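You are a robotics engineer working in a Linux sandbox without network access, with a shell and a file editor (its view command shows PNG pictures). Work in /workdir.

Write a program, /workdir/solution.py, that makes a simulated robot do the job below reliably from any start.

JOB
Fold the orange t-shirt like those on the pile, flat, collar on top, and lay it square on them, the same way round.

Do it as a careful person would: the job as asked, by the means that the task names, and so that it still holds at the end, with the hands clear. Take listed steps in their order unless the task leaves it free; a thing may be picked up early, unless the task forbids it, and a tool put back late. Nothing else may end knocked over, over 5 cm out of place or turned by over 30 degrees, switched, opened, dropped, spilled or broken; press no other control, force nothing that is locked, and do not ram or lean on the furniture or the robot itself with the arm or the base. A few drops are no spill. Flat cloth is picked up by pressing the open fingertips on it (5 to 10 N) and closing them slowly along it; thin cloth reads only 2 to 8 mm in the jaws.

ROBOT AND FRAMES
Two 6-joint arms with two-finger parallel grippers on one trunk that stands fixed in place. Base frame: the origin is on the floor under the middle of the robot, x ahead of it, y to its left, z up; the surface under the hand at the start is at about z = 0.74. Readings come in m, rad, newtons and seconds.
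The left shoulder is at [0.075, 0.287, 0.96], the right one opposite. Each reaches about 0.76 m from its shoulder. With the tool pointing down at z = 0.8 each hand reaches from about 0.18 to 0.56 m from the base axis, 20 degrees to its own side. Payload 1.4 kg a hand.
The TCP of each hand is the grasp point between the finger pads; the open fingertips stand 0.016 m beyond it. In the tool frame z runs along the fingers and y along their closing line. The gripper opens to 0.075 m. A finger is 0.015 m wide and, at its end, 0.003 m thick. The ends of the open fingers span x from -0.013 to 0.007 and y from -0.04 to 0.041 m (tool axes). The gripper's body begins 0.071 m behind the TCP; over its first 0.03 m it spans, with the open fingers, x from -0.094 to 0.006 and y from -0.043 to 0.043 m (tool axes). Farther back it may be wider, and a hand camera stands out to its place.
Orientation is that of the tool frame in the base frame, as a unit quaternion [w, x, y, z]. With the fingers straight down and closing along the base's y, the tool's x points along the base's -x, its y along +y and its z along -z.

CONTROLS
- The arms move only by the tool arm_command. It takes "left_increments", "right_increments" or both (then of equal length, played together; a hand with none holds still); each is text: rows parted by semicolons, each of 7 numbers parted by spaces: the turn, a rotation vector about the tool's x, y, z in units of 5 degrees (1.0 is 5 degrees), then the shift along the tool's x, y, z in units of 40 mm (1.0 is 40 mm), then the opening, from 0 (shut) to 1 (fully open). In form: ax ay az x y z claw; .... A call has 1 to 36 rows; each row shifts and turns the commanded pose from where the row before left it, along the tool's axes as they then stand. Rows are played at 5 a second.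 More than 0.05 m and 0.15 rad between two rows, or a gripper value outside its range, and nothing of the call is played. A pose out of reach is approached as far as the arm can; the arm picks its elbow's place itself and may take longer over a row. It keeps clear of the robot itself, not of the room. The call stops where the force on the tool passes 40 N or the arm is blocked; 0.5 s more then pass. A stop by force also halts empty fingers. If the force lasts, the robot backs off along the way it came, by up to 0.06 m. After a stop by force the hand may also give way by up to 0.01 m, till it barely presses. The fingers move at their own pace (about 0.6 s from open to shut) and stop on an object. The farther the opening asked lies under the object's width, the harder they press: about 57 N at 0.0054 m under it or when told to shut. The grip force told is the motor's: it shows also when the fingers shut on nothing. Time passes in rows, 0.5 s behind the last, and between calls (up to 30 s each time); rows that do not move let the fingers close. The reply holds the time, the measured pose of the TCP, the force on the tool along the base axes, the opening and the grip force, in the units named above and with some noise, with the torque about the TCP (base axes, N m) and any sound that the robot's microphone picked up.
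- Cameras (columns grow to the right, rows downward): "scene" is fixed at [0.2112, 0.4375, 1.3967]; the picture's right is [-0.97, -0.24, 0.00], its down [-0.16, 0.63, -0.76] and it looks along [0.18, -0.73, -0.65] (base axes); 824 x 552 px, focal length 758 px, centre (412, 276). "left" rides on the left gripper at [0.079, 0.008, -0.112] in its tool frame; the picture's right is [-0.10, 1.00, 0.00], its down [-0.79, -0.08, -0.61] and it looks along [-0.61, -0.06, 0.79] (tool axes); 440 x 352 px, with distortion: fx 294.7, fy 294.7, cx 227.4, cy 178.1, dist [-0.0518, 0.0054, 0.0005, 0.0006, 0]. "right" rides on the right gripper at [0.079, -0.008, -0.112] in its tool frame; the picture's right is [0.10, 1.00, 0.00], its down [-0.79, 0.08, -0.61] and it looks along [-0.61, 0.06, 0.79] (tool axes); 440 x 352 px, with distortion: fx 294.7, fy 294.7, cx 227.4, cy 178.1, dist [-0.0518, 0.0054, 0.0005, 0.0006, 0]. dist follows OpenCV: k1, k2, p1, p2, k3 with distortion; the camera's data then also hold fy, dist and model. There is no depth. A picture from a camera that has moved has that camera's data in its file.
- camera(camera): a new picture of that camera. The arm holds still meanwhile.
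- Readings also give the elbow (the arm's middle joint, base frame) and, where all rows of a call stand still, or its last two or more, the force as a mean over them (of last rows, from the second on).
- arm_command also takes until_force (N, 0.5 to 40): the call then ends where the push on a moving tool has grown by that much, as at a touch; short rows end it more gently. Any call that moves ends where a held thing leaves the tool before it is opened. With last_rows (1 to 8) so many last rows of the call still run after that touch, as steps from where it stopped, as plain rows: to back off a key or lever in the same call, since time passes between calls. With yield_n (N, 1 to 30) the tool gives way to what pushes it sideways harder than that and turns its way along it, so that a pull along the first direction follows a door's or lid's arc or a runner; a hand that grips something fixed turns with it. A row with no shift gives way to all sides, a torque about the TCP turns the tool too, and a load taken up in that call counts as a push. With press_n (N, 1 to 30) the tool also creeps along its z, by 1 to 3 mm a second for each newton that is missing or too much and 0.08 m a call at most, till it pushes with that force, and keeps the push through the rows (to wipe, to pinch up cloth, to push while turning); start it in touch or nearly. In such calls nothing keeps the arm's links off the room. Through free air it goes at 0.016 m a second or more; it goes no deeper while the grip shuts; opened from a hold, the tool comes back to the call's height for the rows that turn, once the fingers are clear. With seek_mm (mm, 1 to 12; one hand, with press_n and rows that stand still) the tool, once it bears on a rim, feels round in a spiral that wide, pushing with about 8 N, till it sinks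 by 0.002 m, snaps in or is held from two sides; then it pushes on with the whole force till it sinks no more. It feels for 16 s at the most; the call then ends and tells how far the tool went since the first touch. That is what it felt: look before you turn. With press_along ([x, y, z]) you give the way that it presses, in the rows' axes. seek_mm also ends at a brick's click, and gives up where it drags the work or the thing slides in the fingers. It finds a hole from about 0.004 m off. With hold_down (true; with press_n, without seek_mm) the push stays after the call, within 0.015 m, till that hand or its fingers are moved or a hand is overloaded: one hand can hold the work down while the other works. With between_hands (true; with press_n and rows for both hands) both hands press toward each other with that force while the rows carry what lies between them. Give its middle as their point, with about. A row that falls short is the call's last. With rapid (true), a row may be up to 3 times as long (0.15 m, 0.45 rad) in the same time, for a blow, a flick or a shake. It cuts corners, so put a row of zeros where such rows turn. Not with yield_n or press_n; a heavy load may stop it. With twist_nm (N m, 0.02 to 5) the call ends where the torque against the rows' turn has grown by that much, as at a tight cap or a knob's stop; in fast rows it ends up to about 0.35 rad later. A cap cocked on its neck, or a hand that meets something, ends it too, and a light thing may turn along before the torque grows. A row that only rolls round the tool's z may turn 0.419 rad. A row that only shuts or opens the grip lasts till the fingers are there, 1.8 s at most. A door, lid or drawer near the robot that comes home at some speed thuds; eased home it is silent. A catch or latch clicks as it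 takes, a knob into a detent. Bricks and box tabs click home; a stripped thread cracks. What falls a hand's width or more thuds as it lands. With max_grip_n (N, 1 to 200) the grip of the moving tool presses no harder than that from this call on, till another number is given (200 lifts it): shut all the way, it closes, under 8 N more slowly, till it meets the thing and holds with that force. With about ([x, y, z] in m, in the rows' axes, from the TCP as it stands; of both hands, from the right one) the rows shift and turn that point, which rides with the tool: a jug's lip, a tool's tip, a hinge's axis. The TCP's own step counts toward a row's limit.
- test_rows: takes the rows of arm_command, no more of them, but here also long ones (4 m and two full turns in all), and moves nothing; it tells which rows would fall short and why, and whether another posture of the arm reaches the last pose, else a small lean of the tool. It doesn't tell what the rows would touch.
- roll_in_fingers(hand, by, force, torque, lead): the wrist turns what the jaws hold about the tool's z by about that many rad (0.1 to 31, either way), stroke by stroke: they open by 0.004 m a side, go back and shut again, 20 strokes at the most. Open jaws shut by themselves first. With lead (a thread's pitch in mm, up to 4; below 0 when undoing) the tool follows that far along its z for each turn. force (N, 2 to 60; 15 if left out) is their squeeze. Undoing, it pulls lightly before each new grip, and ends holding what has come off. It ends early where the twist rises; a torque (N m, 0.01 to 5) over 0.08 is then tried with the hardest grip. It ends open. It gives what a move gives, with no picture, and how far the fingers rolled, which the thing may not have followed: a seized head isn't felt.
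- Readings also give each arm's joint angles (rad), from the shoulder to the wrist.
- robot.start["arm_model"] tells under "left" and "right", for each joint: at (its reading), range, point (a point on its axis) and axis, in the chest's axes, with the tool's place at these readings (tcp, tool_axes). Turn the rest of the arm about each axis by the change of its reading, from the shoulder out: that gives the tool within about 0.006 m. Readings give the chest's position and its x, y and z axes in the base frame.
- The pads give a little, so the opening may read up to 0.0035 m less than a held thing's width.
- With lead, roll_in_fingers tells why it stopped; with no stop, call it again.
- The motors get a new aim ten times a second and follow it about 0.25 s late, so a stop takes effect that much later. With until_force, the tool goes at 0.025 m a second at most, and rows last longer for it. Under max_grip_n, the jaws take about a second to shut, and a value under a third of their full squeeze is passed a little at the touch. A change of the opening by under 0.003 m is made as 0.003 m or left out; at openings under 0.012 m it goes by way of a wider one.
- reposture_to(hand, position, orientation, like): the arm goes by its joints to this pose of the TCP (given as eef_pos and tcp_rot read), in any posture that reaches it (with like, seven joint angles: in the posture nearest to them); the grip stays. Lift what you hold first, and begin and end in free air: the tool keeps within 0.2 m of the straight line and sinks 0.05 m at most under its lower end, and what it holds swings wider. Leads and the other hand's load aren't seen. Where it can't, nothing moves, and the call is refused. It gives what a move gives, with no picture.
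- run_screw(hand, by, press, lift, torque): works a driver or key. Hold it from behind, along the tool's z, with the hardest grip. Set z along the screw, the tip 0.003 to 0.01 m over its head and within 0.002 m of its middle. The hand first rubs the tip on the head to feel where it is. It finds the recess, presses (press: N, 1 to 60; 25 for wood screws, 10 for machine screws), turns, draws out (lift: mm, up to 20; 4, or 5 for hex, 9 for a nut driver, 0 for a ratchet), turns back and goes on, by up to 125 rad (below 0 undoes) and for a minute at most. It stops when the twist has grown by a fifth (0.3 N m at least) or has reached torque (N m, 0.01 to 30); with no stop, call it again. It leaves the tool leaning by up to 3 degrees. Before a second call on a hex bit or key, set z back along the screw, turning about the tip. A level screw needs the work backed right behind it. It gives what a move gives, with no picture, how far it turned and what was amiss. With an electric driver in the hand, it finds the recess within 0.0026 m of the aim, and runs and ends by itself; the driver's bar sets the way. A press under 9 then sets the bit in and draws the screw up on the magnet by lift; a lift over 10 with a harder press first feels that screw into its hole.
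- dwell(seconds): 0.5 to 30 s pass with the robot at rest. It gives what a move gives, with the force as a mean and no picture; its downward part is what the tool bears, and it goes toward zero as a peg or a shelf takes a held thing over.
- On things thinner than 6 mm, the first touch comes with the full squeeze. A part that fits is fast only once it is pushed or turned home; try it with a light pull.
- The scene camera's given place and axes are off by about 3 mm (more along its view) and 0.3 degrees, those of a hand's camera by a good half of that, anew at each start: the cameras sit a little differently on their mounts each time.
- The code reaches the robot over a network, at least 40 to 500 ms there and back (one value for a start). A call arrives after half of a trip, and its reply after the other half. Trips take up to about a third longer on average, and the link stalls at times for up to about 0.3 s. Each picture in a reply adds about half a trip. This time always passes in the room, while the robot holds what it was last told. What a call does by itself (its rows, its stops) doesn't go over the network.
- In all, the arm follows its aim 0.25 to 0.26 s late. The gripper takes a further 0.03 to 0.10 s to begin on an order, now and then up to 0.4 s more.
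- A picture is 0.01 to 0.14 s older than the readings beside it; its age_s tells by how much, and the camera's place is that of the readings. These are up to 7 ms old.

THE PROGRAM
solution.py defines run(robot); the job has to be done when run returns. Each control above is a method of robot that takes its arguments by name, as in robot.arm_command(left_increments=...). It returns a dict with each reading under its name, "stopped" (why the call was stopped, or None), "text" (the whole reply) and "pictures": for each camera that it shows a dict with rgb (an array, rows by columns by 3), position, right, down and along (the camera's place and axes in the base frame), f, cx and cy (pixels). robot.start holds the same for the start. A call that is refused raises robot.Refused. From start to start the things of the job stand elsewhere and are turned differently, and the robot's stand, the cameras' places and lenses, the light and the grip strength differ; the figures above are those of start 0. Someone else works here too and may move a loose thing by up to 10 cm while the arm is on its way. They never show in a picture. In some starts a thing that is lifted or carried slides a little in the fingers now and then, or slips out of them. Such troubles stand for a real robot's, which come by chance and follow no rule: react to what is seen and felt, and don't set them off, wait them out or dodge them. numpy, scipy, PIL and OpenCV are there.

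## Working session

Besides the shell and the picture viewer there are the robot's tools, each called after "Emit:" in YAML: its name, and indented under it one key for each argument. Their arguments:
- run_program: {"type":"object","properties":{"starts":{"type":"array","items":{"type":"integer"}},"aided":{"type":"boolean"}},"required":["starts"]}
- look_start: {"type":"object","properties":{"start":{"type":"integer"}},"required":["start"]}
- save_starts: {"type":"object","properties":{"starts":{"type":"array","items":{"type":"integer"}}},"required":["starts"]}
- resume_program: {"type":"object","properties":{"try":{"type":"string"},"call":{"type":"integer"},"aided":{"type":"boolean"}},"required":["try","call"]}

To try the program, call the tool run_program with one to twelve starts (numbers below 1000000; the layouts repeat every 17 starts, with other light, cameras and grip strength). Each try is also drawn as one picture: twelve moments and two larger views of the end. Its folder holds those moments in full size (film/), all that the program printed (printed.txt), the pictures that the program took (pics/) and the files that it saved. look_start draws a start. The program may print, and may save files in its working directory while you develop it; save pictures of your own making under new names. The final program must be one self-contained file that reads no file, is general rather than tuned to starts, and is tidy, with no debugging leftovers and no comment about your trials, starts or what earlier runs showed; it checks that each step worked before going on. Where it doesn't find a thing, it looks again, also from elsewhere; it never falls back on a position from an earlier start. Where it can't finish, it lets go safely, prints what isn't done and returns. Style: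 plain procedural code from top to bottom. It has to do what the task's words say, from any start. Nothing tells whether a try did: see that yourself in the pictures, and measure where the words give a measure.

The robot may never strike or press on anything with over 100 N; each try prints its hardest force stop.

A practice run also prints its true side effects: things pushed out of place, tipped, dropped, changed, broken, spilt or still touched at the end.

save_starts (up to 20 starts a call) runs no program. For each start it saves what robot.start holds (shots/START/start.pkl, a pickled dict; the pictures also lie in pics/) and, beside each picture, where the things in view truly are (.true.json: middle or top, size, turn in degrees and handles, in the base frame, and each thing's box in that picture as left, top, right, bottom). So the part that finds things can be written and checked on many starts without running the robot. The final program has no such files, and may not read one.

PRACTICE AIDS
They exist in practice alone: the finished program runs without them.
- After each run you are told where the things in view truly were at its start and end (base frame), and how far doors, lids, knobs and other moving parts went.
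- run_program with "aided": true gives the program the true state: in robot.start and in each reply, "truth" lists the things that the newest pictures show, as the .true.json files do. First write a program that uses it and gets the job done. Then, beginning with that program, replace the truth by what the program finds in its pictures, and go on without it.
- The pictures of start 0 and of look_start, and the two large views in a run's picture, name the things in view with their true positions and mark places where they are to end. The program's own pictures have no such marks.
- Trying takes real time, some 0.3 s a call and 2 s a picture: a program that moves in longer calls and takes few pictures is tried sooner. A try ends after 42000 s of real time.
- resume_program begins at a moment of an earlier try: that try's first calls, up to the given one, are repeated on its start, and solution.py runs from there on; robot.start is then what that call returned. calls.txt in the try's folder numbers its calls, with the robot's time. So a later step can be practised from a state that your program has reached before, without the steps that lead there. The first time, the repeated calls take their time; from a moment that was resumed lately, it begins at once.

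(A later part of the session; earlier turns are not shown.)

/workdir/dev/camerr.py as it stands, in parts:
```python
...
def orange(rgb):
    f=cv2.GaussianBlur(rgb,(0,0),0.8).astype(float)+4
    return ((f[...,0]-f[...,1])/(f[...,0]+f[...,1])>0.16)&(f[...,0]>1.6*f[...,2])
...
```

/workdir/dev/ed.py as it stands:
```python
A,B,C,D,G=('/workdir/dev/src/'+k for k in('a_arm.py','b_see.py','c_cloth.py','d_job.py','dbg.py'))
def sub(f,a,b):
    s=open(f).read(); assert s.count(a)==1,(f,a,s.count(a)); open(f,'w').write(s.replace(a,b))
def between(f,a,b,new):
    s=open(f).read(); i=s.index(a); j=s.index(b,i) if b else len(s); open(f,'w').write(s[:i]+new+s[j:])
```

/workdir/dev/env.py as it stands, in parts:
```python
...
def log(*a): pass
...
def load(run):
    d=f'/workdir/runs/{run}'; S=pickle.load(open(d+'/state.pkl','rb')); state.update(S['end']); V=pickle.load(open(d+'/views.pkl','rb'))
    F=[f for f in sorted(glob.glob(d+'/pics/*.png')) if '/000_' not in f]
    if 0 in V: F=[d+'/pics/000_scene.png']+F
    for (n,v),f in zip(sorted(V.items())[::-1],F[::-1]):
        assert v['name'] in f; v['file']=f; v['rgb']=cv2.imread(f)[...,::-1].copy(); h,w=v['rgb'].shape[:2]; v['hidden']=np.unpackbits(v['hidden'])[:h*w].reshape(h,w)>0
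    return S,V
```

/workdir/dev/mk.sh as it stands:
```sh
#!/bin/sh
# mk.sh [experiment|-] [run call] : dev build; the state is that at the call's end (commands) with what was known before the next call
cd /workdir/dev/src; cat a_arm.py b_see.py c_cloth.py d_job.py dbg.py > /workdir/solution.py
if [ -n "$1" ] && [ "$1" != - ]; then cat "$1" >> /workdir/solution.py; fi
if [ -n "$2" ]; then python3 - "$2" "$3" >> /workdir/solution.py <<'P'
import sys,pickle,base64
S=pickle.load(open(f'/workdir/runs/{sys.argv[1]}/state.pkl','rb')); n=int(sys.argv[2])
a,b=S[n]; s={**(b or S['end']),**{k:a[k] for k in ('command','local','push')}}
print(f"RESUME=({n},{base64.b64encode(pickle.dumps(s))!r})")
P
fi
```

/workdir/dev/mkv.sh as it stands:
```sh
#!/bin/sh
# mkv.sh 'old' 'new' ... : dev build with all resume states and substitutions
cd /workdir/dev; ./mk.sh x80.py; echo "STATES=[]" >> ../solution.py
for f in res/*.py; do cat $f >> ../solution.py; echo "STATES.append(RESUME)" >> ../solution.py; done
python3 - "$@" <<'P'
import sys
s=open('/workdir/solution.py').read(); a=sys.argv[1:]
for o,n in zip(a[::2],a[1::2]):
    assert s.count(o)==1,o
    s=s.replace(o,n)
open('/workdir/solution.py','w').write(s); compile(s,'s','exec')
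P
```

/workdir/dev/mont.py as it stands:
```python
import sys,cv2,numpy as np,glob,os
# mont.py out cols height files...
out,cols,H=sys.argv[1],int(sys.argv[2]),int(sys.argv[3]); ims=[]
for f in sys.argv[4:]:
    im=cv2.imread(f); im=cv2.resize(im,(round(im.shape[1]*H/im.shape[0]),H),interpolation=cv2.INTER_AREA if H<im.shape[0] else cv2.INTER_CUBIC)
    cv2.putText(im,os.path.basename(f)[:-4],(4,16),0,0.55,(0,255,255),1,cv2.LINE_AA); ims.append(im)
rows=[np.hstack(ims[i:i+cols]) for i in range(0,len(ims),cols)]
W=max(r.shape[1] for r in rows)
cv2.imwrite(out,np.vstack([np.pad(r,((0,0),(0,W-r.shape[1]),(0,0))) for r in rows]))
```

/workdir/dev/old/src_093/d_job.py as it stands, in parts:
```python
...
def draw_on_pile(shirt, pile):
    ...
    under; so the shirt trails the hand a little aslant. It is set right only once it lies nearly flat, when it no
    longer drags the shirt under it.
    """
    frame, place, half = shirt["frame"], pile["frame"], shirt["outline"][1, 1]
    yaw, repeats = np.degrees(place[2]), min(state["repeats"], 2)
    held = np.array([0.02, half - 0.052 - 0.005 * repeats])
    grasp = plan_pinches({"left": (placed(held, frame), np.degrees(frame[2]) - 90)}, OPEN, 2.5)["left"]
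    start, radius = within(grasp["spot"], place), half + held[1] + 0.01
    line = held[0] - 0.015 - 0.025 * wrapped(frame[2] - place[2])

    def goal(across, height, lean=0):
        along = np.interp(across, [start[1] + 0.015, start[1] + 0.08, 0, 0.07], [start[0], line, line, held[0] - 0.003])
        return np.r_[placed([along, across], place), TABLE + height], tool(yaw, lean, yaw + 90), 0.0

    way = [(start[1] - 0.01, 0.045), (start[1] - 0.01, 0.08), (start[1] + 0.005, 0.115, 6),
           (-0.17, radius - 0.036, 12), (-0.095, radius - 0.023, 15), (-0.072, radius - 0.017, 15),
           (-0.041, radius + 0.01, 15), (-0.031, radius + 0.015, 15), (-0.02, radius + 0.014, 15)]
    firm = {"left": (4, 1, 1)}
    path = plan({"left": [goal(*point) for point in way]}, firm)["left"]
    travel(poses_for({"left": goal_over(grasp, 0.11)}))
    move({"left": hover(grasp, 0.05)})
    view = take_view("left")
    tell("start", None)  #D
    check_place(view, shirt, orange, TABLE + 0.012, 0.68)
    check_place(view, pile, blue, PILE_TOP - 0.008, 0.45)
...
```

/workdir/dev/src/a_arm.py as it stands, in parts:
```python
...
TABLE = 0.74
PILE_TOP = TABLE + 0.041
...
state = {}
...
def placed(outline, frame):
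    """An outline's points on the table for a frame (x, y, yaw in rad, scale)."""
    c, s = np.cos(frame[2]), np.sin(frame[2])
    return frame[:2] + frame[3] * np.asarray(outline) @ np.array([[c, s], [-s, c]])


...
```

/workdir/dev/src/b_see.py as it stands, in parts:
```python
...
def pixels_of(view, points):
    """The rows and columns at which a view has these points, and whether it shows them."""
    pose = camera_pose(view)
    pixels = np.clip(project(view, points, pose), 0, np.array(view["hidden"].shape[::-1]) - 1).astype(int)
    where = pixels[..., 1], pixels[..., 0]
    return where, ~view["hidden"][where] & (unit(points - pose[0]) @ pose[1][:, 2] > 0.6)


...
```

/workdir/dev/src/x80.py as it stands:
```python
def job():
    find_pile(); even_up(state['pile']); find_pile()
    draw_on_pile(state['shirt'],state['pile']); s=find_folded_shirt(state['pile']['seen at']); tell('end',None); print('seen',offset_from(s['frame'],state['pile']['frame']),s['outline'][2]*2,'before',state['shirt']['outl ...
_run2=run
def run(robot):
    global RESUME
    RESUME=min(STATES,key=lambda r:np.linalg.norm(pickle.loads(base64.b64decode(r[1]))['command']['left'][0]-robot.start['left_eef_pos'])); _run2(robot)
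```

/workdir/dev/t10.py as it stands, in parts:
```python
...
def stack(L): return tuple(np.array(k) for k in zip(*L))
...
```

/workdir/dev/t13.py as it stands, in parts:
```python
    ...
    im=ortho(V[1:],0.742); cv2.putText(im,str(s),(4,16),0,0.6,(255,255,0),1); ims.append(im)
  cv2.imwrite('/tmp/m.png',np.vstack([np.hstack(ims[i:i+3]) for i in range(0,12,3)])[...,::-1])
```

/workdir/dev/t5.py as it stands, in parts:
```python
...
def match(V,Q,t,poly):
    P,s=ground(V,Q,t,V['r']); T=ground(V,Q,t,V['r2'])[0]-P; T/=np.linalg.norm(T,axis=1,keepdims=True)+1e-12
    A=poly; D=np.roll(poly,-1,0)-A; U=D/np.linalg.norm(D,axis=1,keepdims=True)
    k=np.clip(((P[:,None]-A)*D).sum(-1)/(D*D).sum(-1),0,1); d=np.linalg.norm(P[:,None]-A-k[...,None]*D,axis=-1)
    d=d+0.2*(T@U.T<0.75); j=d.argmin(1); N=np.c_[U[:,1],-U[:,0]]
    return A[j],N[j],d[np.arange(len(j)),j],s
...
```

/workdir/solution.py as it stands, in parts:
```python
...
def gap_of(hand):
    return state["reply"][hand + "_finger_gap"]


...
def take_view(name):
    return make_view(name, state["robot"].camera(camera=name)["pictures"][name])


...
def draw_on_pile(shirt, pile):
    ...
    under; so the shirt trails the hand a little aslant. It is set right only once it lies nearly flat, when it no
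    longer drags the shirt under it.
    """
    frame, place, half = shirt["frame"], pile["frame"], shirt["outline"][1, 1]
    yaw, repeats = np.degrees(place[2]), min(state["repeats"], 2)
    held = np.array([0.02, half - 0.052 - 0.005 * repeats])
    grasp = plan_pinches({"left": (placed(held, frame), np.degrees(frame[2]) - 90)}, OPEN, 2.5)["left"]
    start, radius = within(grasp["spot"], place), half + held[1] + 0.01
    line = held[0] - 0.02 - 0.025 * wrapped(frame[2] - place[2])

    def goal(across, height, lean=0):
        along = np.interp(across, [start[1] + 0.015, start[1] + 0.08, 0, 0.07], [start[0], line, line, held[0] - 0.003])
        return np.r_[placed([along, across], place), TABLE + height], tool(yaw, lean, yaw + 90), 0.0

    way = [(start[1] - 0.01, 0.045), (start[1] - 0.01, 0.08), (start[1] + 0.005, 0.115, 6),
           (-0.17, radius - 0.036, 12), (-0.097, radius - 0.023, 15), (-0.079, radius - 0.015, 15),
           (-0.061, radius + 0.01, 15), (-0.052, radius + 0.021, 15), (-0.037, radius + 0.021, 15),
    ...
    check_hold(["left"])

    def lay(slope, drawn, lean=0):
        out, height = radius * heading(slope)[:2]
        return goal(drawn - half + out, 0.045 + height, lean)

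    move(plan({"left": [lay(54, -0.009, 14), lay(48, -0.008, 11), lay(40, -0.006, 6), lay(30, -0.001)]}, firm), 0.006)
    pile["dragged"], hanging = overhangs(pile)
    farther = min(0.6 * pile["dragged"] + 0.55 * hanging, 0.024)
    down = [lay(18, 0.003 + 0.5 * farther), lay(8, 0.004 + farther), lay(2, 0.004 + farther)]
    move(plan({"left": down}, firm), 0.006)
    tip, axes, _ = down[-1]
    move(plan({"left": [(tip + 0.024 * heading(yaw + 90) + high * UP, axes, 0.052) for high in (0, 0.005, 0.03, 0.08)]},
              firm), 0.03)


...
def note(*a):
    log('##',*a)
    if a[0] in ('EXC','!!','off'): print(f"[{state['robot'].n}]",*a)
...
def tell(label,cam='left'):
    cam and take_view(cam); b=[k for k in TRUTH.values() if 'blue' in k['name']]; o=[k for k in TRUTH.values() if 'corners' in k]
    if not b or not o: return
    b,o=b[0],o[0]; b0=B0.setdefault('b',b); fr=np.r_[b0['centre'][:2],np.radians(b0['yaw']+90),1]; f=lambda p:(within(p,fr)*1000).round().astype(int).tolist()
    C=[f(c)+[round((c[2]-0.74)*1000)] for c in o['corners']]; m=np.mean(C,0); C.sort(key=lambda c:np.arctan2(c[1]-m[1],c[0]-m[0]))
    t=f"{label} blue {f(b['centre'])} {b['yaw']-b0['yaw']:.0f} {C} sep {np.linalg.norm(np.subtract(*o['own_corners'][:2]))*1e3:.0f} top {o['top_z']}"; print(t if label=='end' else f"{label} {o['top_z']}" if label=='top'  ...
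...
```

```bash
cd /workdir/dev && mkdir -p old/res && mv res/* old/res/; for n in 179 181 182 183 186; do c=$(grep -B40 -m1 "draw_on_pile" ../runs/112_start$n/log.txt | grep " camera " | tail -1 | sed 's/^\[\([0-9]*\)\].*/\1/'); echo $n $c; ./mk.sh - 112_start$n $c; tail -1 ../solution.py > res/$n.py; done
sed -i 's/    find_pile(); even_up(state\[.pile.\]); find_pile()//' src/x80.py; cat > /tmp/e.py <<'E'
from ed import *
sub(D,'line = held[0] - 0.02 - 0.025','line = held[0] - 0.015 - 0.025')
sub(D,'held[0] - 0.003])','held[0] - 0.001])')
E
PYTHONPATH=. python3 /tmp/e.py
cat > vo.sh <<'E'
./mkv.sh '(-0.097, radius - 0.023, 15), (-0.079, radius - 0.015, 15),' '(-0.095, radius - 0.023, 15), (-0.072, radius - 0.017, 15),' '(-0.061, radius + 0.01, 15), (-0.052, radius + 0.021, 15), (-0.037, radius + 0.021, 15),' '(-0.041, radius + 0.01, 15), (-0.031, radius + 0.015, 15),'
E
sh vo.sh; cat src/x80.py
```

```text
179 95
181 95
182 96
183 109
186 98
def job():

    draw_on_pile(state['shirt'],state['pile']); s=find_folded_shirt(state['pile']['seen at']); tell('end',None); print('seen',offset_from(s['frame'],state['pile']['frame']),s['outline'][2]*2,'before',state['shirt']['outline'][2]*2)
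_run2=run
def run(robot):
    global RESUME
    RESUME=min(STATES,key=lambda r:np.linalg.norm(pickle.loads(base64.b64decode(r[1]))['command']['left'][0]-robot.start['left_eef_pos'])); _run2(robot)
```

Emit:
resume_program:
  try: "112_start182"
  call: 96
  aided: true

```text
start 182: the program ran to its end; ended at 225 s after 14 calls; force stops 0; side effects: none; picture: runs/113_start182/film.png
truly, at the start (base frame, m): orange t-shirt middle [0.462, -0.022, 0.742], its own corners (two of the hem, then the upper outer ends) [[0.199, -0.201, 0.742], [0.205, 0.164, 0.743], [0.593, 0.25, 0.743], [0.584, -0.299, 0.743]], the middle of its top edge [0.686, -0.026, 0.742], 100% lying open; folded blue t-shirt middle [0.442, 0.472, 0.771], turned -91.0 degrees; folded grey t-shirt middle [0.442, 0.472, 0.75], turned -93.0 degrees
truly, at the end (base frame, m): orange t-shirt middle [0.437, 0.471, 0.793], its own corners (two of the hem, then the upper outer ends) [[0.541, 0.496, 0.79], [0.55, 0.447, 0.791], [0.475, 0.448, 0.79], [0.429, 0.456, 0.799]], the middle of its top edge [0.553, 0.475, 0.787], 28% lying open; folded grey t-shirt middle [0.442, 0.473, 0.75], turned -93.0 degrees
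after blue [0, 0] 0 grey [-1, -9] -2; start blue [0, 0] 0 sep 18 ; [106] off slide 0.002 hang 0.015
s30 blue [0, 1] 0 sep 50 ; end blue [0, 1] 0 [[-108, -102, 67], [88, -135, 30], [104, 83, 62], [-110, 85, 56]] sep 50 top 0.82
seen [-0.006 -0.009 -5.103] [0.224 0.218] before [0.229 0.205]
```

Emit:
resume_program:
  try: "112_start179"
  call: 95
  aided: true

```text
start 179: the program ran to its end; ended at 278 s after 15 calls; force stops 0; side effects: none; picture: runs/114_start179/film.png
truly, at the start (base frame, m): orange t-shirt middle [0.447, -0.016, 0.742], its own corners (two of the hem, then the upper outer ends) [[0.176, -0.181, 0.742], [0.2, 0.183, 0.742], [0.591, 0.25, 0.743], [0.556, -0.298, 0.743]], the middle of its top edge [0.67, -0.03, 0.742], 100% lying open; folded blue t-shirt middle [0.502, 0.432, 0.771], turned -68.0 degrees; folded grey t-shirt middle [0.504, 0.435, 0.75], turned -70.0 degrees
truly, at the end (base frame, m): orange t-shirt middle [0.492, 0.437, 0.796], its own corners (two of the hem, then the upper outer ends) [[0.578, 0.52, 0.783], [0.589, 0.478, 0.791], [0.519, 0.5, 0.809], [0.474, 0.414, 0.791]], the middle of its top edge [0.586, 0.501, 0.787], 25% lying open; folded blue t-shirt middle [0.497, 0.443, 0.771], turned -67.0 degrees; folded grey t-shirt middle [0.504, 0.435, 0.75], turned -70.0 degrees
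after blue [0, 0] 0 grey [2, -7] -2; start blue [0, 0] 0 sep 19 ; [106] off slide 0.003 hang 0.007
s30 blue [-1, 3] 1 sep 48 ; end blue [-1, 3] 1 [[-101, -108, 57], [113, -88, 41], [83, 104, 53], [-109, 84, 62]] sep 44 top 0.821
seen [-0.001  0.     4.078] [0.229 0.209] before [0.222 0.205]
```

Emit:
resume_program:
  try: "112_start181"
  call: 95
  aided: true

```text
start 181: the program ran to its end; ended at 249 s after 14 calls; force stops 0; side effects: none; picture: runs/115_start181/film.png
truly, at the start (base frame, m): orange t-shirt middle [0.481, -0.057, 0.742], its own corners (two of the hem, then the upper outer ends) [[0.204, -0.212, 0.742], [0.241, 0.151, 0.742], [0.635, 0.203, 0.743], [0.579, -0.343, 0.743]], the middle of its top edge [0.704, -0.08, 0.742], 100% lying open; folded blue t-shirt middle [0.399, 0.404, 0.771], turned -69.0 degrees; folded grey t-shirt middle [0.401, 0.408, 0.75], turned -70.0 degrees
truly, at the end (base frame, m): orange t-shirt middle [0.388, 0.422, 0.795], its own corners (two of the hem, then the upper outer ends) [[0.476, 0.481, 0.791], [0.503, 0.451, 0.796], [0.412, 0.447, 0.791], [0.375, 0.412, 0.786]], the middle of its top edge [0.486, 0.474, 0.791], 27% lying open; folded blue t-shirt middle [0.393, 0.415, 0.771], turned -67.0 degrees; folded grey t-shirt middle [0.399, 0.41, 0.75], turned -70.0 degrees
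after blue [0, 0] 0 grey [4, -6] -3; start blue [0, 0] 0 sep 11 ; [105] off slide -0.003 hang 0.022
s30 blue [0, 1] 0 sep 42 ; end blue [0, 1] 0 [[-106, -85, 63], [117, -90, 38], [93, 111, 58], [-105, 106, 53]] sep 41 top 0.823
seen [0.006 0.008 0.021] [0.223 0.211] before [0.225 0.204]
```

```bash
cd /workdir/dev && cat > /tmp/e.py <<'E'
from ed import *
sub(D,'(-0.097, radius - 0.023, 15), (-0.079, radius - 0.015, 15),','(-0.095, radius - 0.023, 15), (-0.072, radius - 0.017, 15),')
sub(D,'''(-0.061, radius + 0.01, 15), (-0.052, radius + 0.021, 15), (-0.037, radius + 0.021, 15),
           (-0.02, radius + 0.014, 15)]''','(-0.041, radius + 0.01, 15), (-0.031, radius + 0.015, 15), (-0.02, radius + 0.014, 15)]')
E
PYTHONPATH=. python3 /tmp/e.py; cat env.py; cat fin2.py; grep -h "TELL start\|TELL s30" ../runs/112*/log.txt | cut -c1-130; grep -n "def pixels_of" -A14 src/b_see.py;  grep -n "def make_view" -A22 src/b_see.py
```

```text
import sys,pickle,numpy as np
def note(*a): print(*a)
def log(*a): pass
def show(*a): pass
for f in ('a_arm','b_see','c_cloth','d_job'): exec(open(f'/workdir/dev/src/{f}.py').read())
np.set_printoptions(precision=3,suppress=True,linewidth=170)
state.update(offsets={h:SAG.copy() for h in HANDS},local={h:np.zeros(3) for h in HANDS},push={h:np.zeros(3) for h in HANDS})
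import glob
def load(run):
    d=f'/workdir/runs/{run}'; S=pickle.load(open(d+'/state.pkl','rb')); state.update(S['end']); V=pickle.load(open(d+'/views.pkl','rb'))
    F=[f for f in sorted(glob.glob(d+'/pics/*.png')) if '/000_' not in f]
    if 0 in V: F=[d+'/pics/000_scene.png']+F
    for (n,v),f in zip(sorted(V.items())[::-1],F[::-1]):
        assert v['name'] in f; v['file']=f; v['rgb']=cv2.imread(f)[...,::-1].copy(); h,w=v['rgb'].shape[:2]; v['hidden']=np.unpackbits(v['hidden'])[:h*w].reshape(h,w)>0
    return S,V
# fin2.py out size runs... : final top views of final builds, rectified about the pile found in the first look
from env import *
import glob,json
from fake import PILES
out,S=sys.argv[1],int(sys.argv[2]); ims=[]
for d in [k for a in sys.argv[3:] for k in sorted(glob.glob('/workdir/runs/'+a))]:
    run=d.split('/')[-1]; f=sorted(glob.glob(d+'/pics/*left.png'))[-1]; p=json.load(open(f[:-3]+'json')); p['rgb']=cv2.imread(f)[...,::-1].copy()
    v=make_view('x',p); q=PILES[int(run.split('start')[1])%17]; fr=np.array([q[0],q[1],np.radians(q[2]),1]); pose=v['pose']
    m=(orange(v['rgb'])|blue(v['rgb'])).astype('u1'); h=0.165
    def remap(im,fr,h,S):
        G=placed(np.stack(np.meshgrid(np.linspace(h,-h,S),np.linspace(h,-h,S),indexing='ij'),-1),fr)
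        pix=project(v,np.concatenate([G,np.full((S,S,1),0.79)],-1),pose).astype('f4'); return cv2.remap(im,pix[...,0],pix[...,1],cv2.INTER_CUBIC),G
    M,G=remap(m,fr,0.22,220)
    if M.sum()<3000: continue
    fr[:2]=G[M>0].mean(0); im,_=remap(v['rgb'],fr,h,S); im=np.clip(im*(235.0/np.percentile(im,98)),0,255).astype('u1')
    r=np.array([[.122,.1075],[.122,-.1075],[-.122,-.1075],[-.122,.1075]])
    cv2.polylines(im,[np.round((h-r[:,::-1])/2/h*S).astype('i4')],True,(0,255,255),1)
    cv2.putText(im,run,(4,14),0,0.5,(255,255,0),1,cv2.LINE_AA); ims.append(im[...,::-1])
cols=4 if len(ims)>6 else 3
rows=[np.hstack(ims[i:i+cols]) for i in range(0,len(ims),cols)]; W=max(r.shape[1] for r in rows)
cv2.imwrite(out,np.vstack([np.pad(r,((0,0),(0,W-r.shape[1]),(0,0))) for r in rows]))
TELL start blue [0, 0] 0 [[-94, -362, 14], [114, -352, 19], [107, -159, 10], [-109, -179, 12]] sep 19 top 0.779
TELL s30 blue [-9, 13] -1 [[-113, -104, 50], [100, -101, 47], [71, 78, 83], [-96, 81, 83]] sep 54 top 0.897
TELL start blue [0, 0] 0 [[-116, -365, 24], [112, -351, 3], [102, -181, 2], [-117, -176, 20]] sep 11 top 0.777
TELL s30 blue [-1, 1] 0 [[-113, -94, 60], [97, -113, 53], [88, 65, 95], [-91, 85, 106]] sep 47 top 0.902
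TELL start blue [0, 0] 0 [[-124, -367, 20], [88, -380, 9], [90, -175, 5], [-129, -194, 16]] sep 18 top 0.779
TELL s30 blue [-5, 15] 0 [[-120, -110, 47], [79, -147, 11], [110, 29, 109], [-113, 63, 105]] sep 52 top 0.901
TELL start blue [0, 0] 0 [[-55, -372, 27], [169, -364, 5], [163, -197, 2], [-62, -193, 21]] sep 23 top 0.78
TELL start blue [0, 0] 0 [[-55, -370, 28], [170, -366, 5], [165, -198, 2], [-55, -193, 26]] sep 24 top 0.791
TELL s30 blue [0, 0] 0 [[-126, -103, 45], [75, -134, 18], [108, 42, 114], [-81, 70, 91]] sep 37 top 0.906
TELL start blue [0, 0] 0 [[-121, -371, 16], [123, -349, 10], [105, -183, 6], [-135, -193, 18]] sep 22 top 0.778
TELL s30 blue [0, 0] 0 [[-133, -97, 52], [109, -90, 43], [84, 70, 93], [-104, 78, 85]] sep 27 top 0.897
TELL start blue [0, 0] 0 [[-94, -371, 15], [106, -384, 20], [137, -186, 5], [-99, -183, 10]] sep 25 top 0.775
TELL s30 blue [0, 0] 0 [[-104, -113, 52], [90, -112, 54], [87, 76, 111], [-88, 79, 78]] sep 45 top 0.905
TELL start blue [0, 0] 0 [[-119, -360, 19], [111, -356, 10], [114, -190, 3], [-111, -182, 23]] sep 19 top 0.782
TELL s30 blue [0, 0] 0 [[-121, -100, 52], [100, -102, 53], [97, 52, 111], [-87, 75, 74]] sep 31 top 0.899
TELL start blue [0, 0] 0 [[-120, -368, 2], [94, -375, 22], [103, -198, 13], [-115, -198, 18]] sep 21 top 0.783
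TELL s30 blue [0, 0] 0 [[-112, -90, 44], [111, -95, 50], [101, 58, 116], [-95, 66, 99]] sep 21 top 0.901
TELL start blue [0, 0] 0 [[-88, -352, 8], [138, -358, 21], [142, -185, 6], [-80, -173, 13]] sep 18 top 0.782
TELL s30 blue [0, 1] 0 [[-117, -92, 47], [99, -106, 45], [98, 63, 116], [-100, 69, 110]] sep 33 top 0.89
TELL start blue [0, 0] 0 [[-117, -375, 11], [114, -356, 8], [109, -190, 4], [-114, -193, 13]] sep 16 top 0.782
TELL start blue [0, 0] 0 [[-119, -367, 10], [115, -359, 7], [105, -190, 2], [-97, -187, 10]] sep 18 top 0.791
TELL s30 blue [0, 0] 0 [[-119, -86, 44], [92, -104, 53], [89, 73, 106], [-88, 80, 102]] sep 25 top 0.904
TELL start blue [0, 0] 0 [[-136, -345, 12], [99, -352, 1], [112, -187, 3], [-113, -153, 15]] sep 23 top 0.778
TELL start blue [0, 0] 0 [[-133, -339, 12], [78, -371, 21], [109, -179, 12], [-100, -151, 14]] sep 25 top 0.783
TELL s30 blue [0, 1] 0 [[-112, -108, 56], [111, -95, 43], [91, 65, 122], [-91, 82, 72]] sep 40 top 0.906
TELL start blue [0, 0] 0 [[-92, -363, 13], [118, -356, 8], [114, -174, 2], [-103, -185, 19]] sep 14 top 0.781
TELL start blue [0, 0] 0 [[-93, -357, 10], [119, -355, 6], [109, -171, 1], [-94, -179, 22]] sep 15 top 0.784
TELL s30 blue [-2, 8] 1 [[-105, -98, 51], [114, -92, 53], [81, 73, 91], [-95, 73, 91]] sep 15 top 0.896
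103:def pixels_of(view, points):
104-    """The rows and columns at which a view has these points, and whether it shows them."""
105-    pose = camera_pose(view)
106-    pixels = np.clip(project(view, points, pose), 0, np.array(view["hidden"].shape[::-1]) - 1).astype(int)
107-    where = pixels[..., 1], pixels[..., 0]
108-    return where, ~view["hidden"][where] & (unit(points - pose[0]) @ pose[1][:, 2] > 0.6)
109-
110-
111-def votes_for(views, colour, height):
112-    """For each centimetre of the table: 1 where the views show the colour, -1 where they do not, 0 where none sees."""
113-    points = np.concatenate([GRID, np.full((*GRID.shape[:2], 1), height)], -1)
114-    found, seen = np.zeros(GRID.shape[:2]), np.zeros(GRID.shape[:2])
115-    for view in views:
116-        where, shown = pixels_of(view, points)
117-        found, seen = found + (shown & colour(view["rgb"])[where]), seen + shown
42:def make_view(name, picture):
43-    """A picture with its lens, its camera's place as read, and the pixels that the own gripper or the stand hides."""
44-    axes = orthonormal(np.array([picture["right"], picture["down"], picture["along"]]).T)
45-    view = {"name": name, "rgb": picture["rgb"], "pose": (np.array(picture["position"]), axes),
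46-            "lens": np.array([[picture["f"], 0, picture["cx"]], [0, picture.get("fy", picture["f"]), picture["cy"]],
47-                              [0, 0, 1.0]]),
48-            "dist": np.array(picture.get("dist", np.zeros(5)), float)}
49-    hidden = np.zeros(view["rgb"].shape[:2], np.uint8)
50-    if name in HANDS:
51-        position, axes = view["hand"] = read_pose(name)
52-        half = gap_of(name) / 2
53-        parts = [[[0.008, s * (half - 0.001), 0.018], [0.008, s * (half + 0.004), 0.018],
54-                  [-0.013, s * (half - 0.001), 0.018], [0.008, s * (half + 0.029), -0.066],
55-                  [0.008, s * (half - 0.001), -0.07], [-0.06, s * (half - 0.001), -0.06]] for s in (-1, 1)]
56-        parts.append([[x, y, z] for x in (0.008, -0.094) for y in (-0.062, 0.062) for z in (-0.064, -0.09)])
57-        for part in parts:
58-            corners = project(view, position + np.array(part) @ axes.T, view["pose"])
59-            cv2.fillConvexPoly(hidden, cv2.convexHull(corners.astype(np.int32)), 1)
60-        hidden = cv2.dilate(hidden, np.ones((13, 13), np.uint8))
61-    hidden[:3], hidden[-3:], hidden[:, :3], hidden[:, -3:] = 1, 1, 1, 1
62-    pixels = np.indices(hidden.shape)[::-1, ::4, ::4]
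63-    stand = on_plane(rays(view, pixels.reshape(2, -1).T), camera_pose(view), STAND_TOP)[0][:, 0] < STAND_FRONT + 0.004
64-    stand = cv2.resize(stand.reshape(pixels.shape[1:]).astype(np.uint8), hidden.shape[::-1])
```

```bash
cd /workdir/dev && cat > t73.py <<'E'
from env import *
import re,json
ims=[]
for d in [k for a in sys.argv[1:] for k in sorted(glob.glob('/workdir/runs/'+a))]:
    run=d.split('/')[-1]; S,V=load(run); L=open(d+'/log.txt').read().split('\n'); n=int(re.match(r'\[(\d+)',[l for l in L if 'overhangs<' in l][-1])[1]); v=V[n]; state.update(S[n][0]); fr=state['pile']['frame']
    l=[l for l in L if l.startswith('TELL s30')][-1]; C=np.array(json.loads(l[l.index('[['):l.index(']]')+2]))
    h,N=0.19,380; G=placed(np.stack(np.meshgrid(np.linspace(h,-h,N),np.linspace(h,-h,N),indexing='ij'),-1),fr); w,sh=pixels_of(v,np.dstack([G,np.full((N,N),PILE_TOP)]))
    im=(v['rgb'][w]*np.where(sh,1.2,0.5)[...,None]).clip(0,255).astype('u1')[...,::-1].copy(); r=np.array([[.122,.1075],[.122,-.1075],[-.122,-.1075],[-.122,.1075]])
    cv2.polylines(im,[np.round((h-r[:,::-1])/2/h*N).astype('i4')],True,(0,255,255),1)
    for c in C[:2]: cv2.circle(im,(int(190-c[1]),int(190-c[0])),3,(0,255,0),-1)
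    cv2.putText(im,run,(4,14),0,0.5,(255,255,0),1,cv2.LINE_AA); ims.append(im)
rows=[np.hstack(ims[i:i+4]) for i in range(0,len(ims),4)]; W=max(r.shape[1] for r in rows)
cv2.imwrite('/tmp/m.png',np.vstack([np.pad(r,((0,0),(0,W-r.shape[1]),(0,0))) for r in rows]))
E
python3 t73.py 112_start18[123569] 112_start19[23]
```

```text
(no output)
```

View /tmp/m.png

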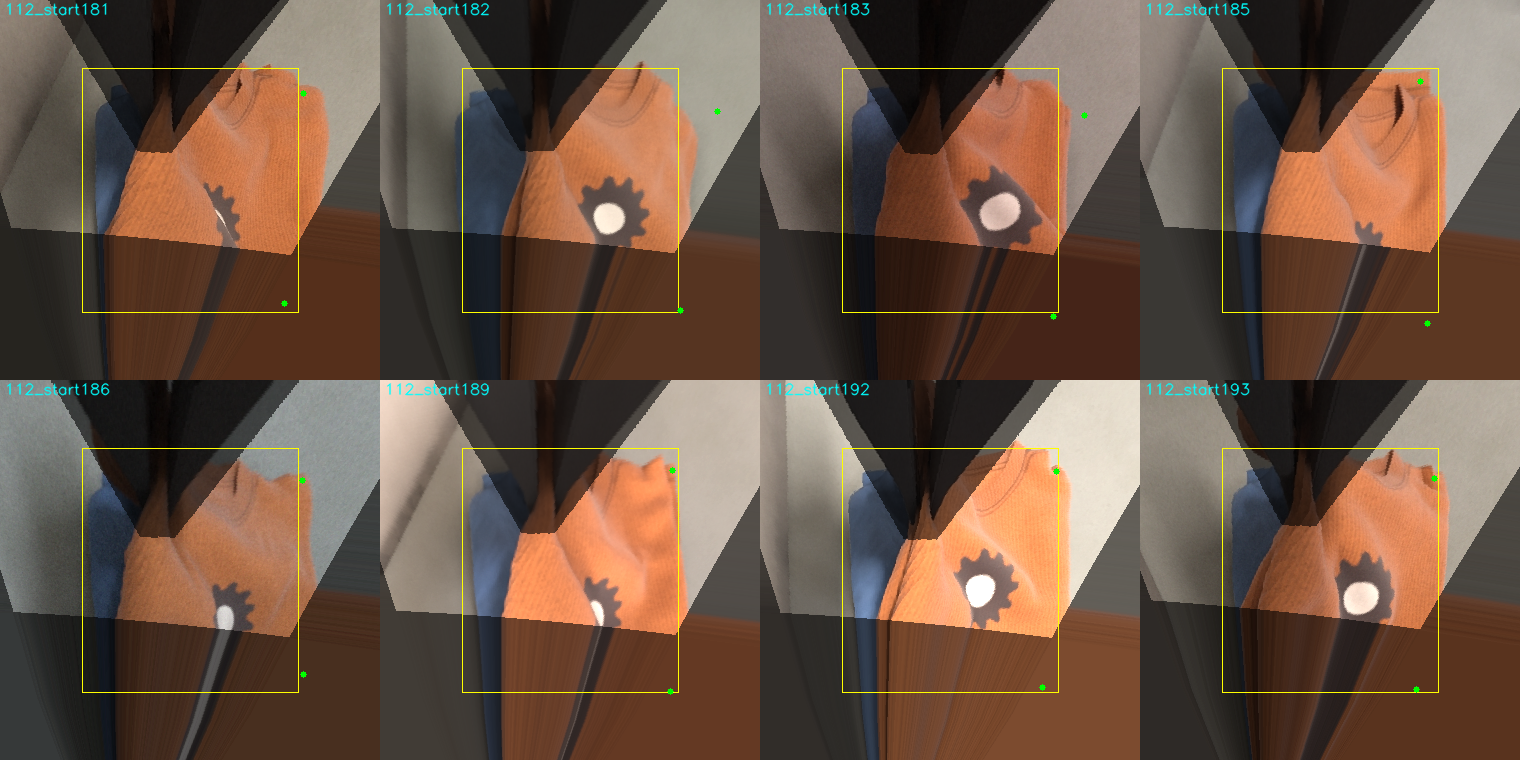

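```bash
cd /workdir/dev && for n in 193 194 195; do c=$(grep -B40 -m1 "draw_on_pile" ../runs/112_start$n/log.txt | grep " camera " | tail -1 | sed 's/^\[\([0-9]*\)\].*/\1/'); echo $n $c; ./mk.sh - 112_start$n $c; tail -1 ../solution.py > res/$n.py; done
cat > /tmp/e.py <<'E'
from ed import *
sub(D,'0.6 * pile["dragged"] + 0.55 * hanging, 0.024)','0.002 + 0.6 * (pile["dragged"] + hanging), 0.024)')
E
PYTHONPATH=. python3 /tmp/e.py
cat > vp.sh <<'E'
./mkv.sh '    note("gap", gap_of("left"))  #D' '    print("gap", gap_of("left")); tell("end"); take_view("scene"); return 1/0' "$@"
E
sh vp.sh
```

```text
193 95
194 94
195 97
```

Emit:
resume_program:
  try: "112_start183"
  call: 109
  aided: true

```text
start 183: the program ran to its end; ended at 220 s after 8 calls; force stops 0; side effects: work tee is still touched; picture: runs/116_start183/film.png
truly, at the start (base frame, m): orange t-shirt middle [0.542, -0.135, 0.742], its own corners (two of the hem, then the upper outer ends) [[0.253, -0.266, 0.742], [0.321, 0.093, 0.743], [0.717, 0.111, 0.742], [0.615, -0.428, 0.743]], the middle of its top edge [0.762, -0.177, 0.742], 100% lying open; folded blue t-shirt middle [0.427, 0.36, 0.771], turned -117.0 degrees; folded grey t-shirt middle [0.428, 0.365, 0.75], turned -118.0 degrees
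truly, at the end (base frame, m): orange t-shirt middle [0.347, 0.088, 0.768], its own corners (two of the hem, then the upper outer ends) [[0.461, 0.057, 0.76], [0.442, 0.049, 0.749], [0.374, 0.116, 0.805], [0.332, 0.09, 0.751]], the middle of its top edge [0.448, 0.049, 0.767], 24% lying open; folded blue t-shirt middle [0.431, 0.367, 0.771], turned -117.0 degrees; folded grey t-shirt middle [0.428, 0.366, 0.75], turned -118.0 degrees
after blue [0, 0] 0 grey [-2, -2] -1; start blue [0, 0] 0 sep 23 ; gap 0.0058
end blue [0, 0] 0 [[-54, -371, 29], [170, -366, 5], [164, -198, 2], [-36, -193, 27]] sep 23 top 0.857
[117] EXC ZeroDivisionError('division by zero') ['job:1284', 'draw_on_pile:1065']
```

```bash
cd /workdir/dev && python3 mont.py /tmp/m.png 3 440 $(ls ../runs/116_start183/pics/*.png | tail -2)
```

```text
(no output)
```

View /tmp/m.png

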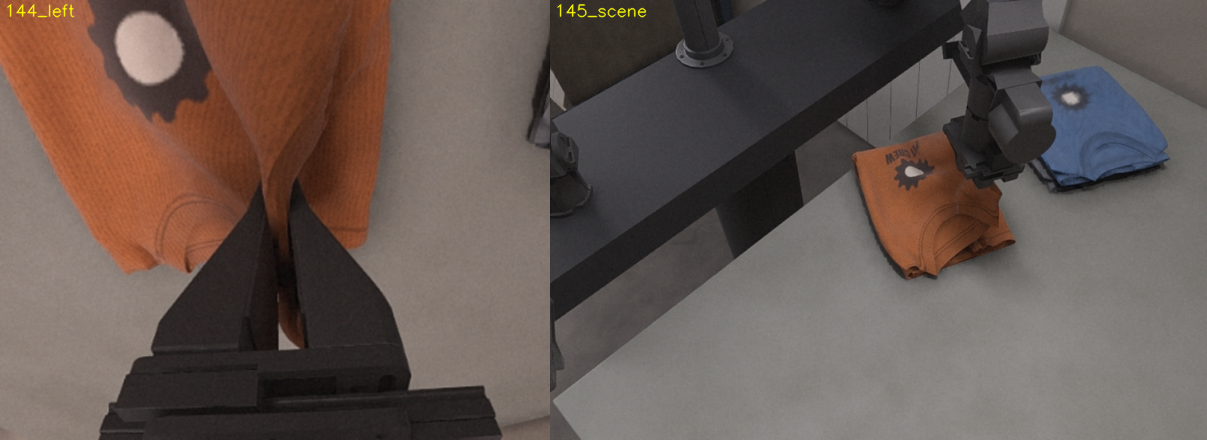

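Emit:
resume_program:
  try: "112_start195"
  call: 97
  aided: true

```text
start 195: the program ran to its end; ended at 214 s after 8 calls; force stops 0; side effects: work tee is still touched; picture: runs/117_start195/film.png
truly, at the start (base frame, m): orange t-shirt middle [0.452, -0.016, 0.742], its own corners (two of the hem, then the upper outer ends) [[0.175, -0.171, 0.742], [0.212, 0.192, 0.742], [0.606, 0.244, 0.742], [0.55, -0.302, 0.742]], the middle of its top edge [0.675, -0.039, 0.742], 100% lying open; folded blue t-shirt middle [0.303, 0.45, 0.771], turned -76.0 degrees; folded grey t-shirt middle [0.306, 0.457, 0.75], turned -77.0 degrees
truly, at the end (base frame, m): orange t-shirt middle [0.377, 0.201, 0.771], its own corners (two of the hem, then the upper outer ends) [[0.479, 0.248, 0.762], [0.465, 0.249, 0.753], [0.411, 0.248, 0.813], [0.366, 0.177, 0.758]], the middle of its top edge [0.486, 0.226, 0.76], 20% lying open; folded grey t-shirt middle [0.306, 0.46, 0.75], turned -77.0 degrees; folded blue t-shirt middle [0.303, 0.464, 0.771], turned -77.0 degrees
after blue [0, 0] 0 grey [2, -5] 0; start blue [0, 0] 0 sep 14 ; gap 0.0039
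end blue [0, 0] 0 [[-93, -350, 10], [119, -356, 7], [112, -185, 50], [-72, -184, 35]] sep 17 top 0.848
[105] EXC ZeroDivisionError('division by zero') ['job:1284', 'draw_on_pile:1065']
```

Emit:
resume_program:
  try: "112_start194"
  call: 94
  aided: true

```text
start 194: the program ran to its end; ended at 198 s after 8 calls; force stops 0; side effects: work tee is still touched; picture: runs/118_start194/film.png
truly, at the start (base frame, m): orange t-shirt middle [0.456, -0.009, 0.742], its own corners (two of the hem, then the upper outer ends) [[0.211, -0.21, 0.742], [0.183, 0.154, 0.742], [0.562, 0.275, 0.743], [0.603, -0.273, 0.743]], the middle of its top edge [0.679, 0.008, 0.742], 100% lying open; folded blue t-shirt middle [0.435, 0.427, 0.771], turned -89.0 degrees; folded grey t-shirt middle [0.435, 0.429, 0.75], turned -90.0 degrees
truly, at the end (base frame, m): orange t-shirt middle [0.43, 0.177, 0.769], its own corners (two of the hem, then the upper outer ends) [[0.548, 0.191, 0.774], [0.533, 0.168, 0.76], [0.473, 0.21, 0.807], [0.41, 0.172, 0.76]], the middle of its top edge [0.537, 0.162, 0.777], 22% lying open; folded grey t-shirt middle [0.437, 0.436, 0.75], turned -90.0 degrees; folded blue t-shirt middle [0.439, 0.445, 0.771], turned -90.0 degrees
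after blue [0, 0] 0 grey [-2, -9] 0; start blue [0, 0] 0 sep 23 ; gap 0.005
end blue [0, 0] 0 [[-134, -336, 13], [77, -372, 21], [107, -204, 72], [-73, -159, 34]] sep 32 top 0.852
[102] EXC ZeroDivisionError('division by zero') ['job:1284', 'draw_on_pile:1065']
```

Emit:
resume_program:
  try: "112_start193"
  call: 95
  aided: true

```text
start 193: the program ran to its end; ended at 193 s after 8 calls; force stops 0; side effects: work tee is still touched; picture: runs/119_start193/film.png
truly, at the start (base frame, m): orange t-shirt middle [0.501, -0.103, 0.742], its own corners (two of the hem, then the upper outer ends) [[0.242, -0.287, 0.742], [0.24, 0.078, 0.743], [0.626, 0.172, 0.743], [0.629, -0.377, 0.743]], the middle of its top edge [0.725, -0.102, 0.742], 100% lying open; folded blue t-shirt middle [0.526, 0.375, 0.771], turned -115.0 degrees; folded grey t-shirt middle [0.527, 0.379, 0.75], turned -116.0 degrees
truly, at the end (base frame, m): orange t-shirt middle [0.398, 0.123, 0.774], its own corners (two of the hem, then the upper outer ends) [[0.51, 0.098, 0.763], [0.497, 0.097, 0.757], [0.437, 0.139, 0.811], [0.367, 0.115, 0.762]], the middle of its top edge [0.497, 0.084, 0.763], 20% lying open; folded blue t-shirt middle [0.53, 0.381, 0.771], turned -116.0 degrees; folded grey t-shirt middle [0.527, 0.38, 0.75], turned -116.0 degrees
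after blue [0, 0] 0 grey [-2, -2] 0; start blue [0, 0] 0 sep 16 ; gap 0.0065
end blue [0, 0] 0 [[-119, -366, 12], [94, -377, 17], [93, -200, 58], [-86, -197, 51]] sep 14 top 0.855
[103] EXC ZeroDivisionError('division by zero') ['job:1284', 'draw_on_pile:1065']
```

```bash
cd /workdir/dev; python3 mont.py /tmp/m.png 2 400 $(for r in 117_start195 118_start194 119_start193; do ls ../runs/$r/pics/*.png | tail -2; done)
```

```text
(no output)
```

View /tmp/m.png

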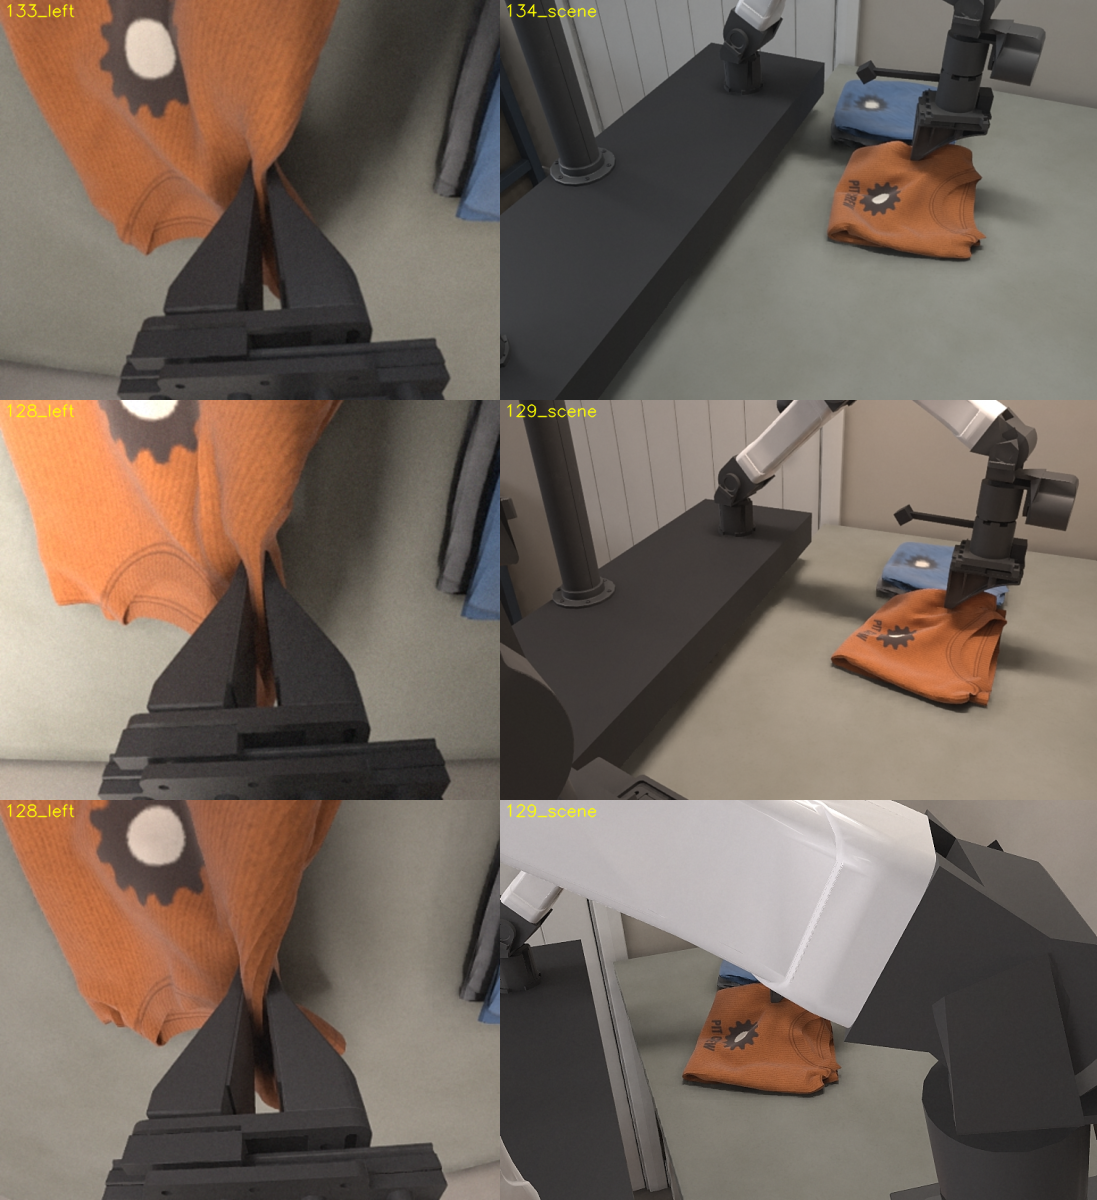

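```bash
cd /workdir/dev && cat > t74.py <<'E'
from env import *
for run in sys.argv[1:]:
    S,V=load(run); n=max(k for k,v in V.items() if v['name']=='left'); v=V[n]; state.update(S[n][0]); sh=state['shirt']; half=sh['outline'][1,1]
    print(run)
    for al in (-0.02,0,0.02,0.04,0.06,0.08):
        P=placed([[al,half-d] for d in np.arange(0.05,-0.011,-0.002)],sh['frame']); w,s=pixels_of(v,np.c_[P,np.full(len(P),TABLE+.003)])
        print(f'{al:5}',''.join('.' if not b else '#' if a else '-' for a,b in zip(orange(v['rgb'])[w],s)))
E
python3 t74.py 116_start183 117_start195 118_start194 119_start193; sh vp.sh 'half - 0.052 - 0.005 * repeats' 'half - 0.057 - 0.003 * repeats'
```

```text
116_start183
-0.02 ########################-------
    0 ########################-------
 0.02 #######################--------
 0.04 ######################---------
 0.06 ...###################---------
 0.08 ........############-----------
117_start195
-0.02 ################---------------
    0 ###########--------------------
 0.02 #######------------------------
 0.04 ###----------------------------
 0.06 -------------------------------
 0.08 ....---------------------------
118_start194
-0.02 ########-----------------------
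    0 #####--------------------------
 0.02 ###----------------------------
 0.04 -------------------------------
 0.06 .....--------------------------
 0.08 ............-------------------
119_start193
-0.02 ###############----------------
    0 ########-----------------------
 0.02 ######-------------------------
 0.04 ###----------------------------
 0.06 ....---------------------------
 0.08 ..........---------------------
```

Emit:
resume_program:
  try: "112_start195"
  call: 97
  aided: true

```text
start 195: the program ran to its end; ended at 214 s after 8 calls; force stops 0; side effects: work tee is still touched; picture: runs/120_start195/film.png
truly, at the start (base frame, m): orange t-shirt middle [0.452, -0.016, 0.742], its own corners (two of the hem, then the upper outer ends) [[0.175, -0.171, 0.742], [0.212, 0.192, 0.742], [0.606, 0.244, 0.742], [0.55, -0.302, 0.742]], the middle of its top edge [0.675, -0.039, 0.742], 100% lying open; folded blue t-shirt middle [0.303, 0.45, 0.771], turned -76.0 degrees; folded grey t-shirt middle [0.306, 0.457, 0.75], turned -77.0 degrees
truly, at the end (base frame, m): orange t-shirt middle [0.377, 0.2, 0.773], its own corners (two of the hem, then the upper outer ends) [[0.477, 0.25, 0.764], [0.464, 0.25, 0.756], [0.409, 0.252, 0.821], [0.367, 0.179, 0.758]], the middle of its top edge [0.483, 0.229, 0.759], 20% lying open; folded grey t-shirt middle [0.306, 0.46, 0.75], turned -77.0 degrees; folded blue t-shirt middle [0.303, 0.464, 0.771], turned -77.0 degrees
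after blue [0, 0] 0 grey [2, -5] 0; start blue [0, 0] 0 sep 14 ; gap 0.0062
end blue [0, 0] 0 [[-92, -352, 11], [121, -353, 6], [112, -192, 60], [-65, -183, 49]] sep 15 top 0.849
[105] EXC ZeroDivisionError('division by zero') ['job:1284', 'draw_on_pile:1065']
```

Emit:
resume_program:
  try: "112_start194"
  call: 94
  aided: true

```text
start 194: the program ran to its end; ended at 198 s after 8 calls; force stops 0; side effects: work tee is still touched; picture: runs/121_start194/film.png
truly, at the start (base frame, m): orange t-shirt middle [0.456, -0.009, 0.742], its own corners (two of the hem, then the upper outer ends) [[0.211, -0.21, 0.742], [0.183, 0.154, 0.742], [0.562, 0.275, 0.743], [0.603, -0.273, 0.743]], the middle of its top edge [0.679, 0.008, 0.742], 100% lying open; folded blue t-shirt middle [0.435, 0.427, 0.771], turned -89.0 degrees; folded grey t-shirt middle [0.435, 0.429, 0.75], turned -90.0 degrees
truly, at the end (base frame, m): orange t-shirt middle [0.431, 0.175, 0.771], its own corners (two of the hem, then the upper outer ends) [[0.552, 0.181, 0.788], [0.535, 0.162, 0.77], [0.473, 0.207, 0.809], [0.411, 0.169, 0.76]], the middle of its top edge [0.539, 0.162, 0.776], 22% lying open; folded grey t-shirt middle [0.437, 0.436, 0.75], turned -90.0 degrees; folded blue t-shirt middle [0.439, 0.445, 0.771], turned -90.0 degrees
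after blue [0, 0] 0 grey [-2, -9] 0; start blue [0, 0] 0 sep 23 ; gap 0.007
end blue [0, 0] 0 [[-131, -336, 13], [80, -373, 22], [103, -203, 73], [-78, -158, 41]] sep 31 top 0.854
[102] EXC ZeroDivisionError('division by zero') ['job:1284', 'draw_on_pile:1065']
```

Emit:
resume_program:
  try: "112_start183"
  call: 109
  aided: true

```text
start 183: the program ran to its end; ended at 220 s after 8 calls; force stops 0; side effects: work tee is still touched; picture: runs/122_start183/film.png
truly, at the start (base frame, m): orange t-shirt middle [0.542, -0.135, 0.742], its own corners (two of the hem, then the upper outer ends) [[0.253, -0.266, 0.742], [0.321, 0.093, 0.743], [0.717, 0.111, 0.742], [0.615, -0.428, 0.743]], the middle of its top edge [0.762, -0.177, 0.742], 100% lying open; folded blue t-shirt middle [0.427, 0.36, 0.771], turned -117.0 degrees; folded grey t-shirt middle [0.428, 0.365, 0.75], turned -118.0 degrees
truly, at the end (base frame, m): orange t-shirt middle [0.347, 0.087, 0.769], its own corners (two of the hem, then the upper outer ends) [[0.461, 0.056, 0.76], [0.442, 0.048, 0.749], [0.371, 0.112, 0.809], [0.333, 0.09, 0.752]], the middle of its top edge [0.44, 0.052, 0.764], 23% lying open; folded blue t-shirt middle [0.431, 0.367, 0.771], turned -117.0 degrees; folded grey t-shirt middle [0.428, 0.366, 0.75], turned -118.0 degrees
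after blue [0, 0] 0 grey [-2, -2] -1; start blue [0, 0] 0 sep 23 ; gap 0.0045
end blue [0, 0] 0 [[-53, -372, 29], [170, -366, 5], [164, -199, 2], [-34, -195, 28]] sep 23 top 0.856
[117] EXC ZeroDivisionError('division by zero') ['job:1284', 'draw_on_pile:1065']
```

```bash
cd /workdir/dev && sh vp.sh 'half - 0.052 - 0.005 * repeats' 'half - 0.056 - 0.003 * repeats' 'OPEN, 2.5)["left"]' 'OPEN, 4.5)["left"]'; grep -A12 "TELL start" ../runs/122_start183/log.txt | cut -c1-150
```

```text
TELL start blue [0, 0] 0 [[-55, -372, 27], [169, -364, 5], [163, -197, 2], [-62, -193, 21]] sep 23 top 0.78
## place 0.84375
## place 0.6538461538461539
[113] pinch<draw_on_pile t=215.8 w=17 n=3 l tip=[0.389 0.154 0.743] err=[-4.  4.  9.] F=[-0.  4. 17.] gap=0.0746 gf=0
   touch left 2.4 0.004
[114] pinch<draw_on_pile t=218.2 w=56 n=9 l tip=[0.374 0.123 0.746] err=[-3.  7. 10.] F=[ 3.  2. 22.] gap=0.0067 gf=15
[115] draw_on_pile t=220.1 w=87 n=7 l tip=[0.375 0.108 0.82 ] err=[ 1. -1. -3.] F=[-1.  1. -2.] gap=0.0045 gf=50
[116] tell<draw_on_pile camera {'camera': 'left'} w=88
TELL end blue [0, 0] 0 [[-53, -372, 29], [170, -366, 5], [164, -199, 2], [-34, -195, 28]] sep 23 top 0.856
[117] draw_on_pile camera {'camera': 'scene'} w=91
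## EXC ZeroDivisionError('division by zero') ['job:1284', 'draw_on_pile:1065']
```

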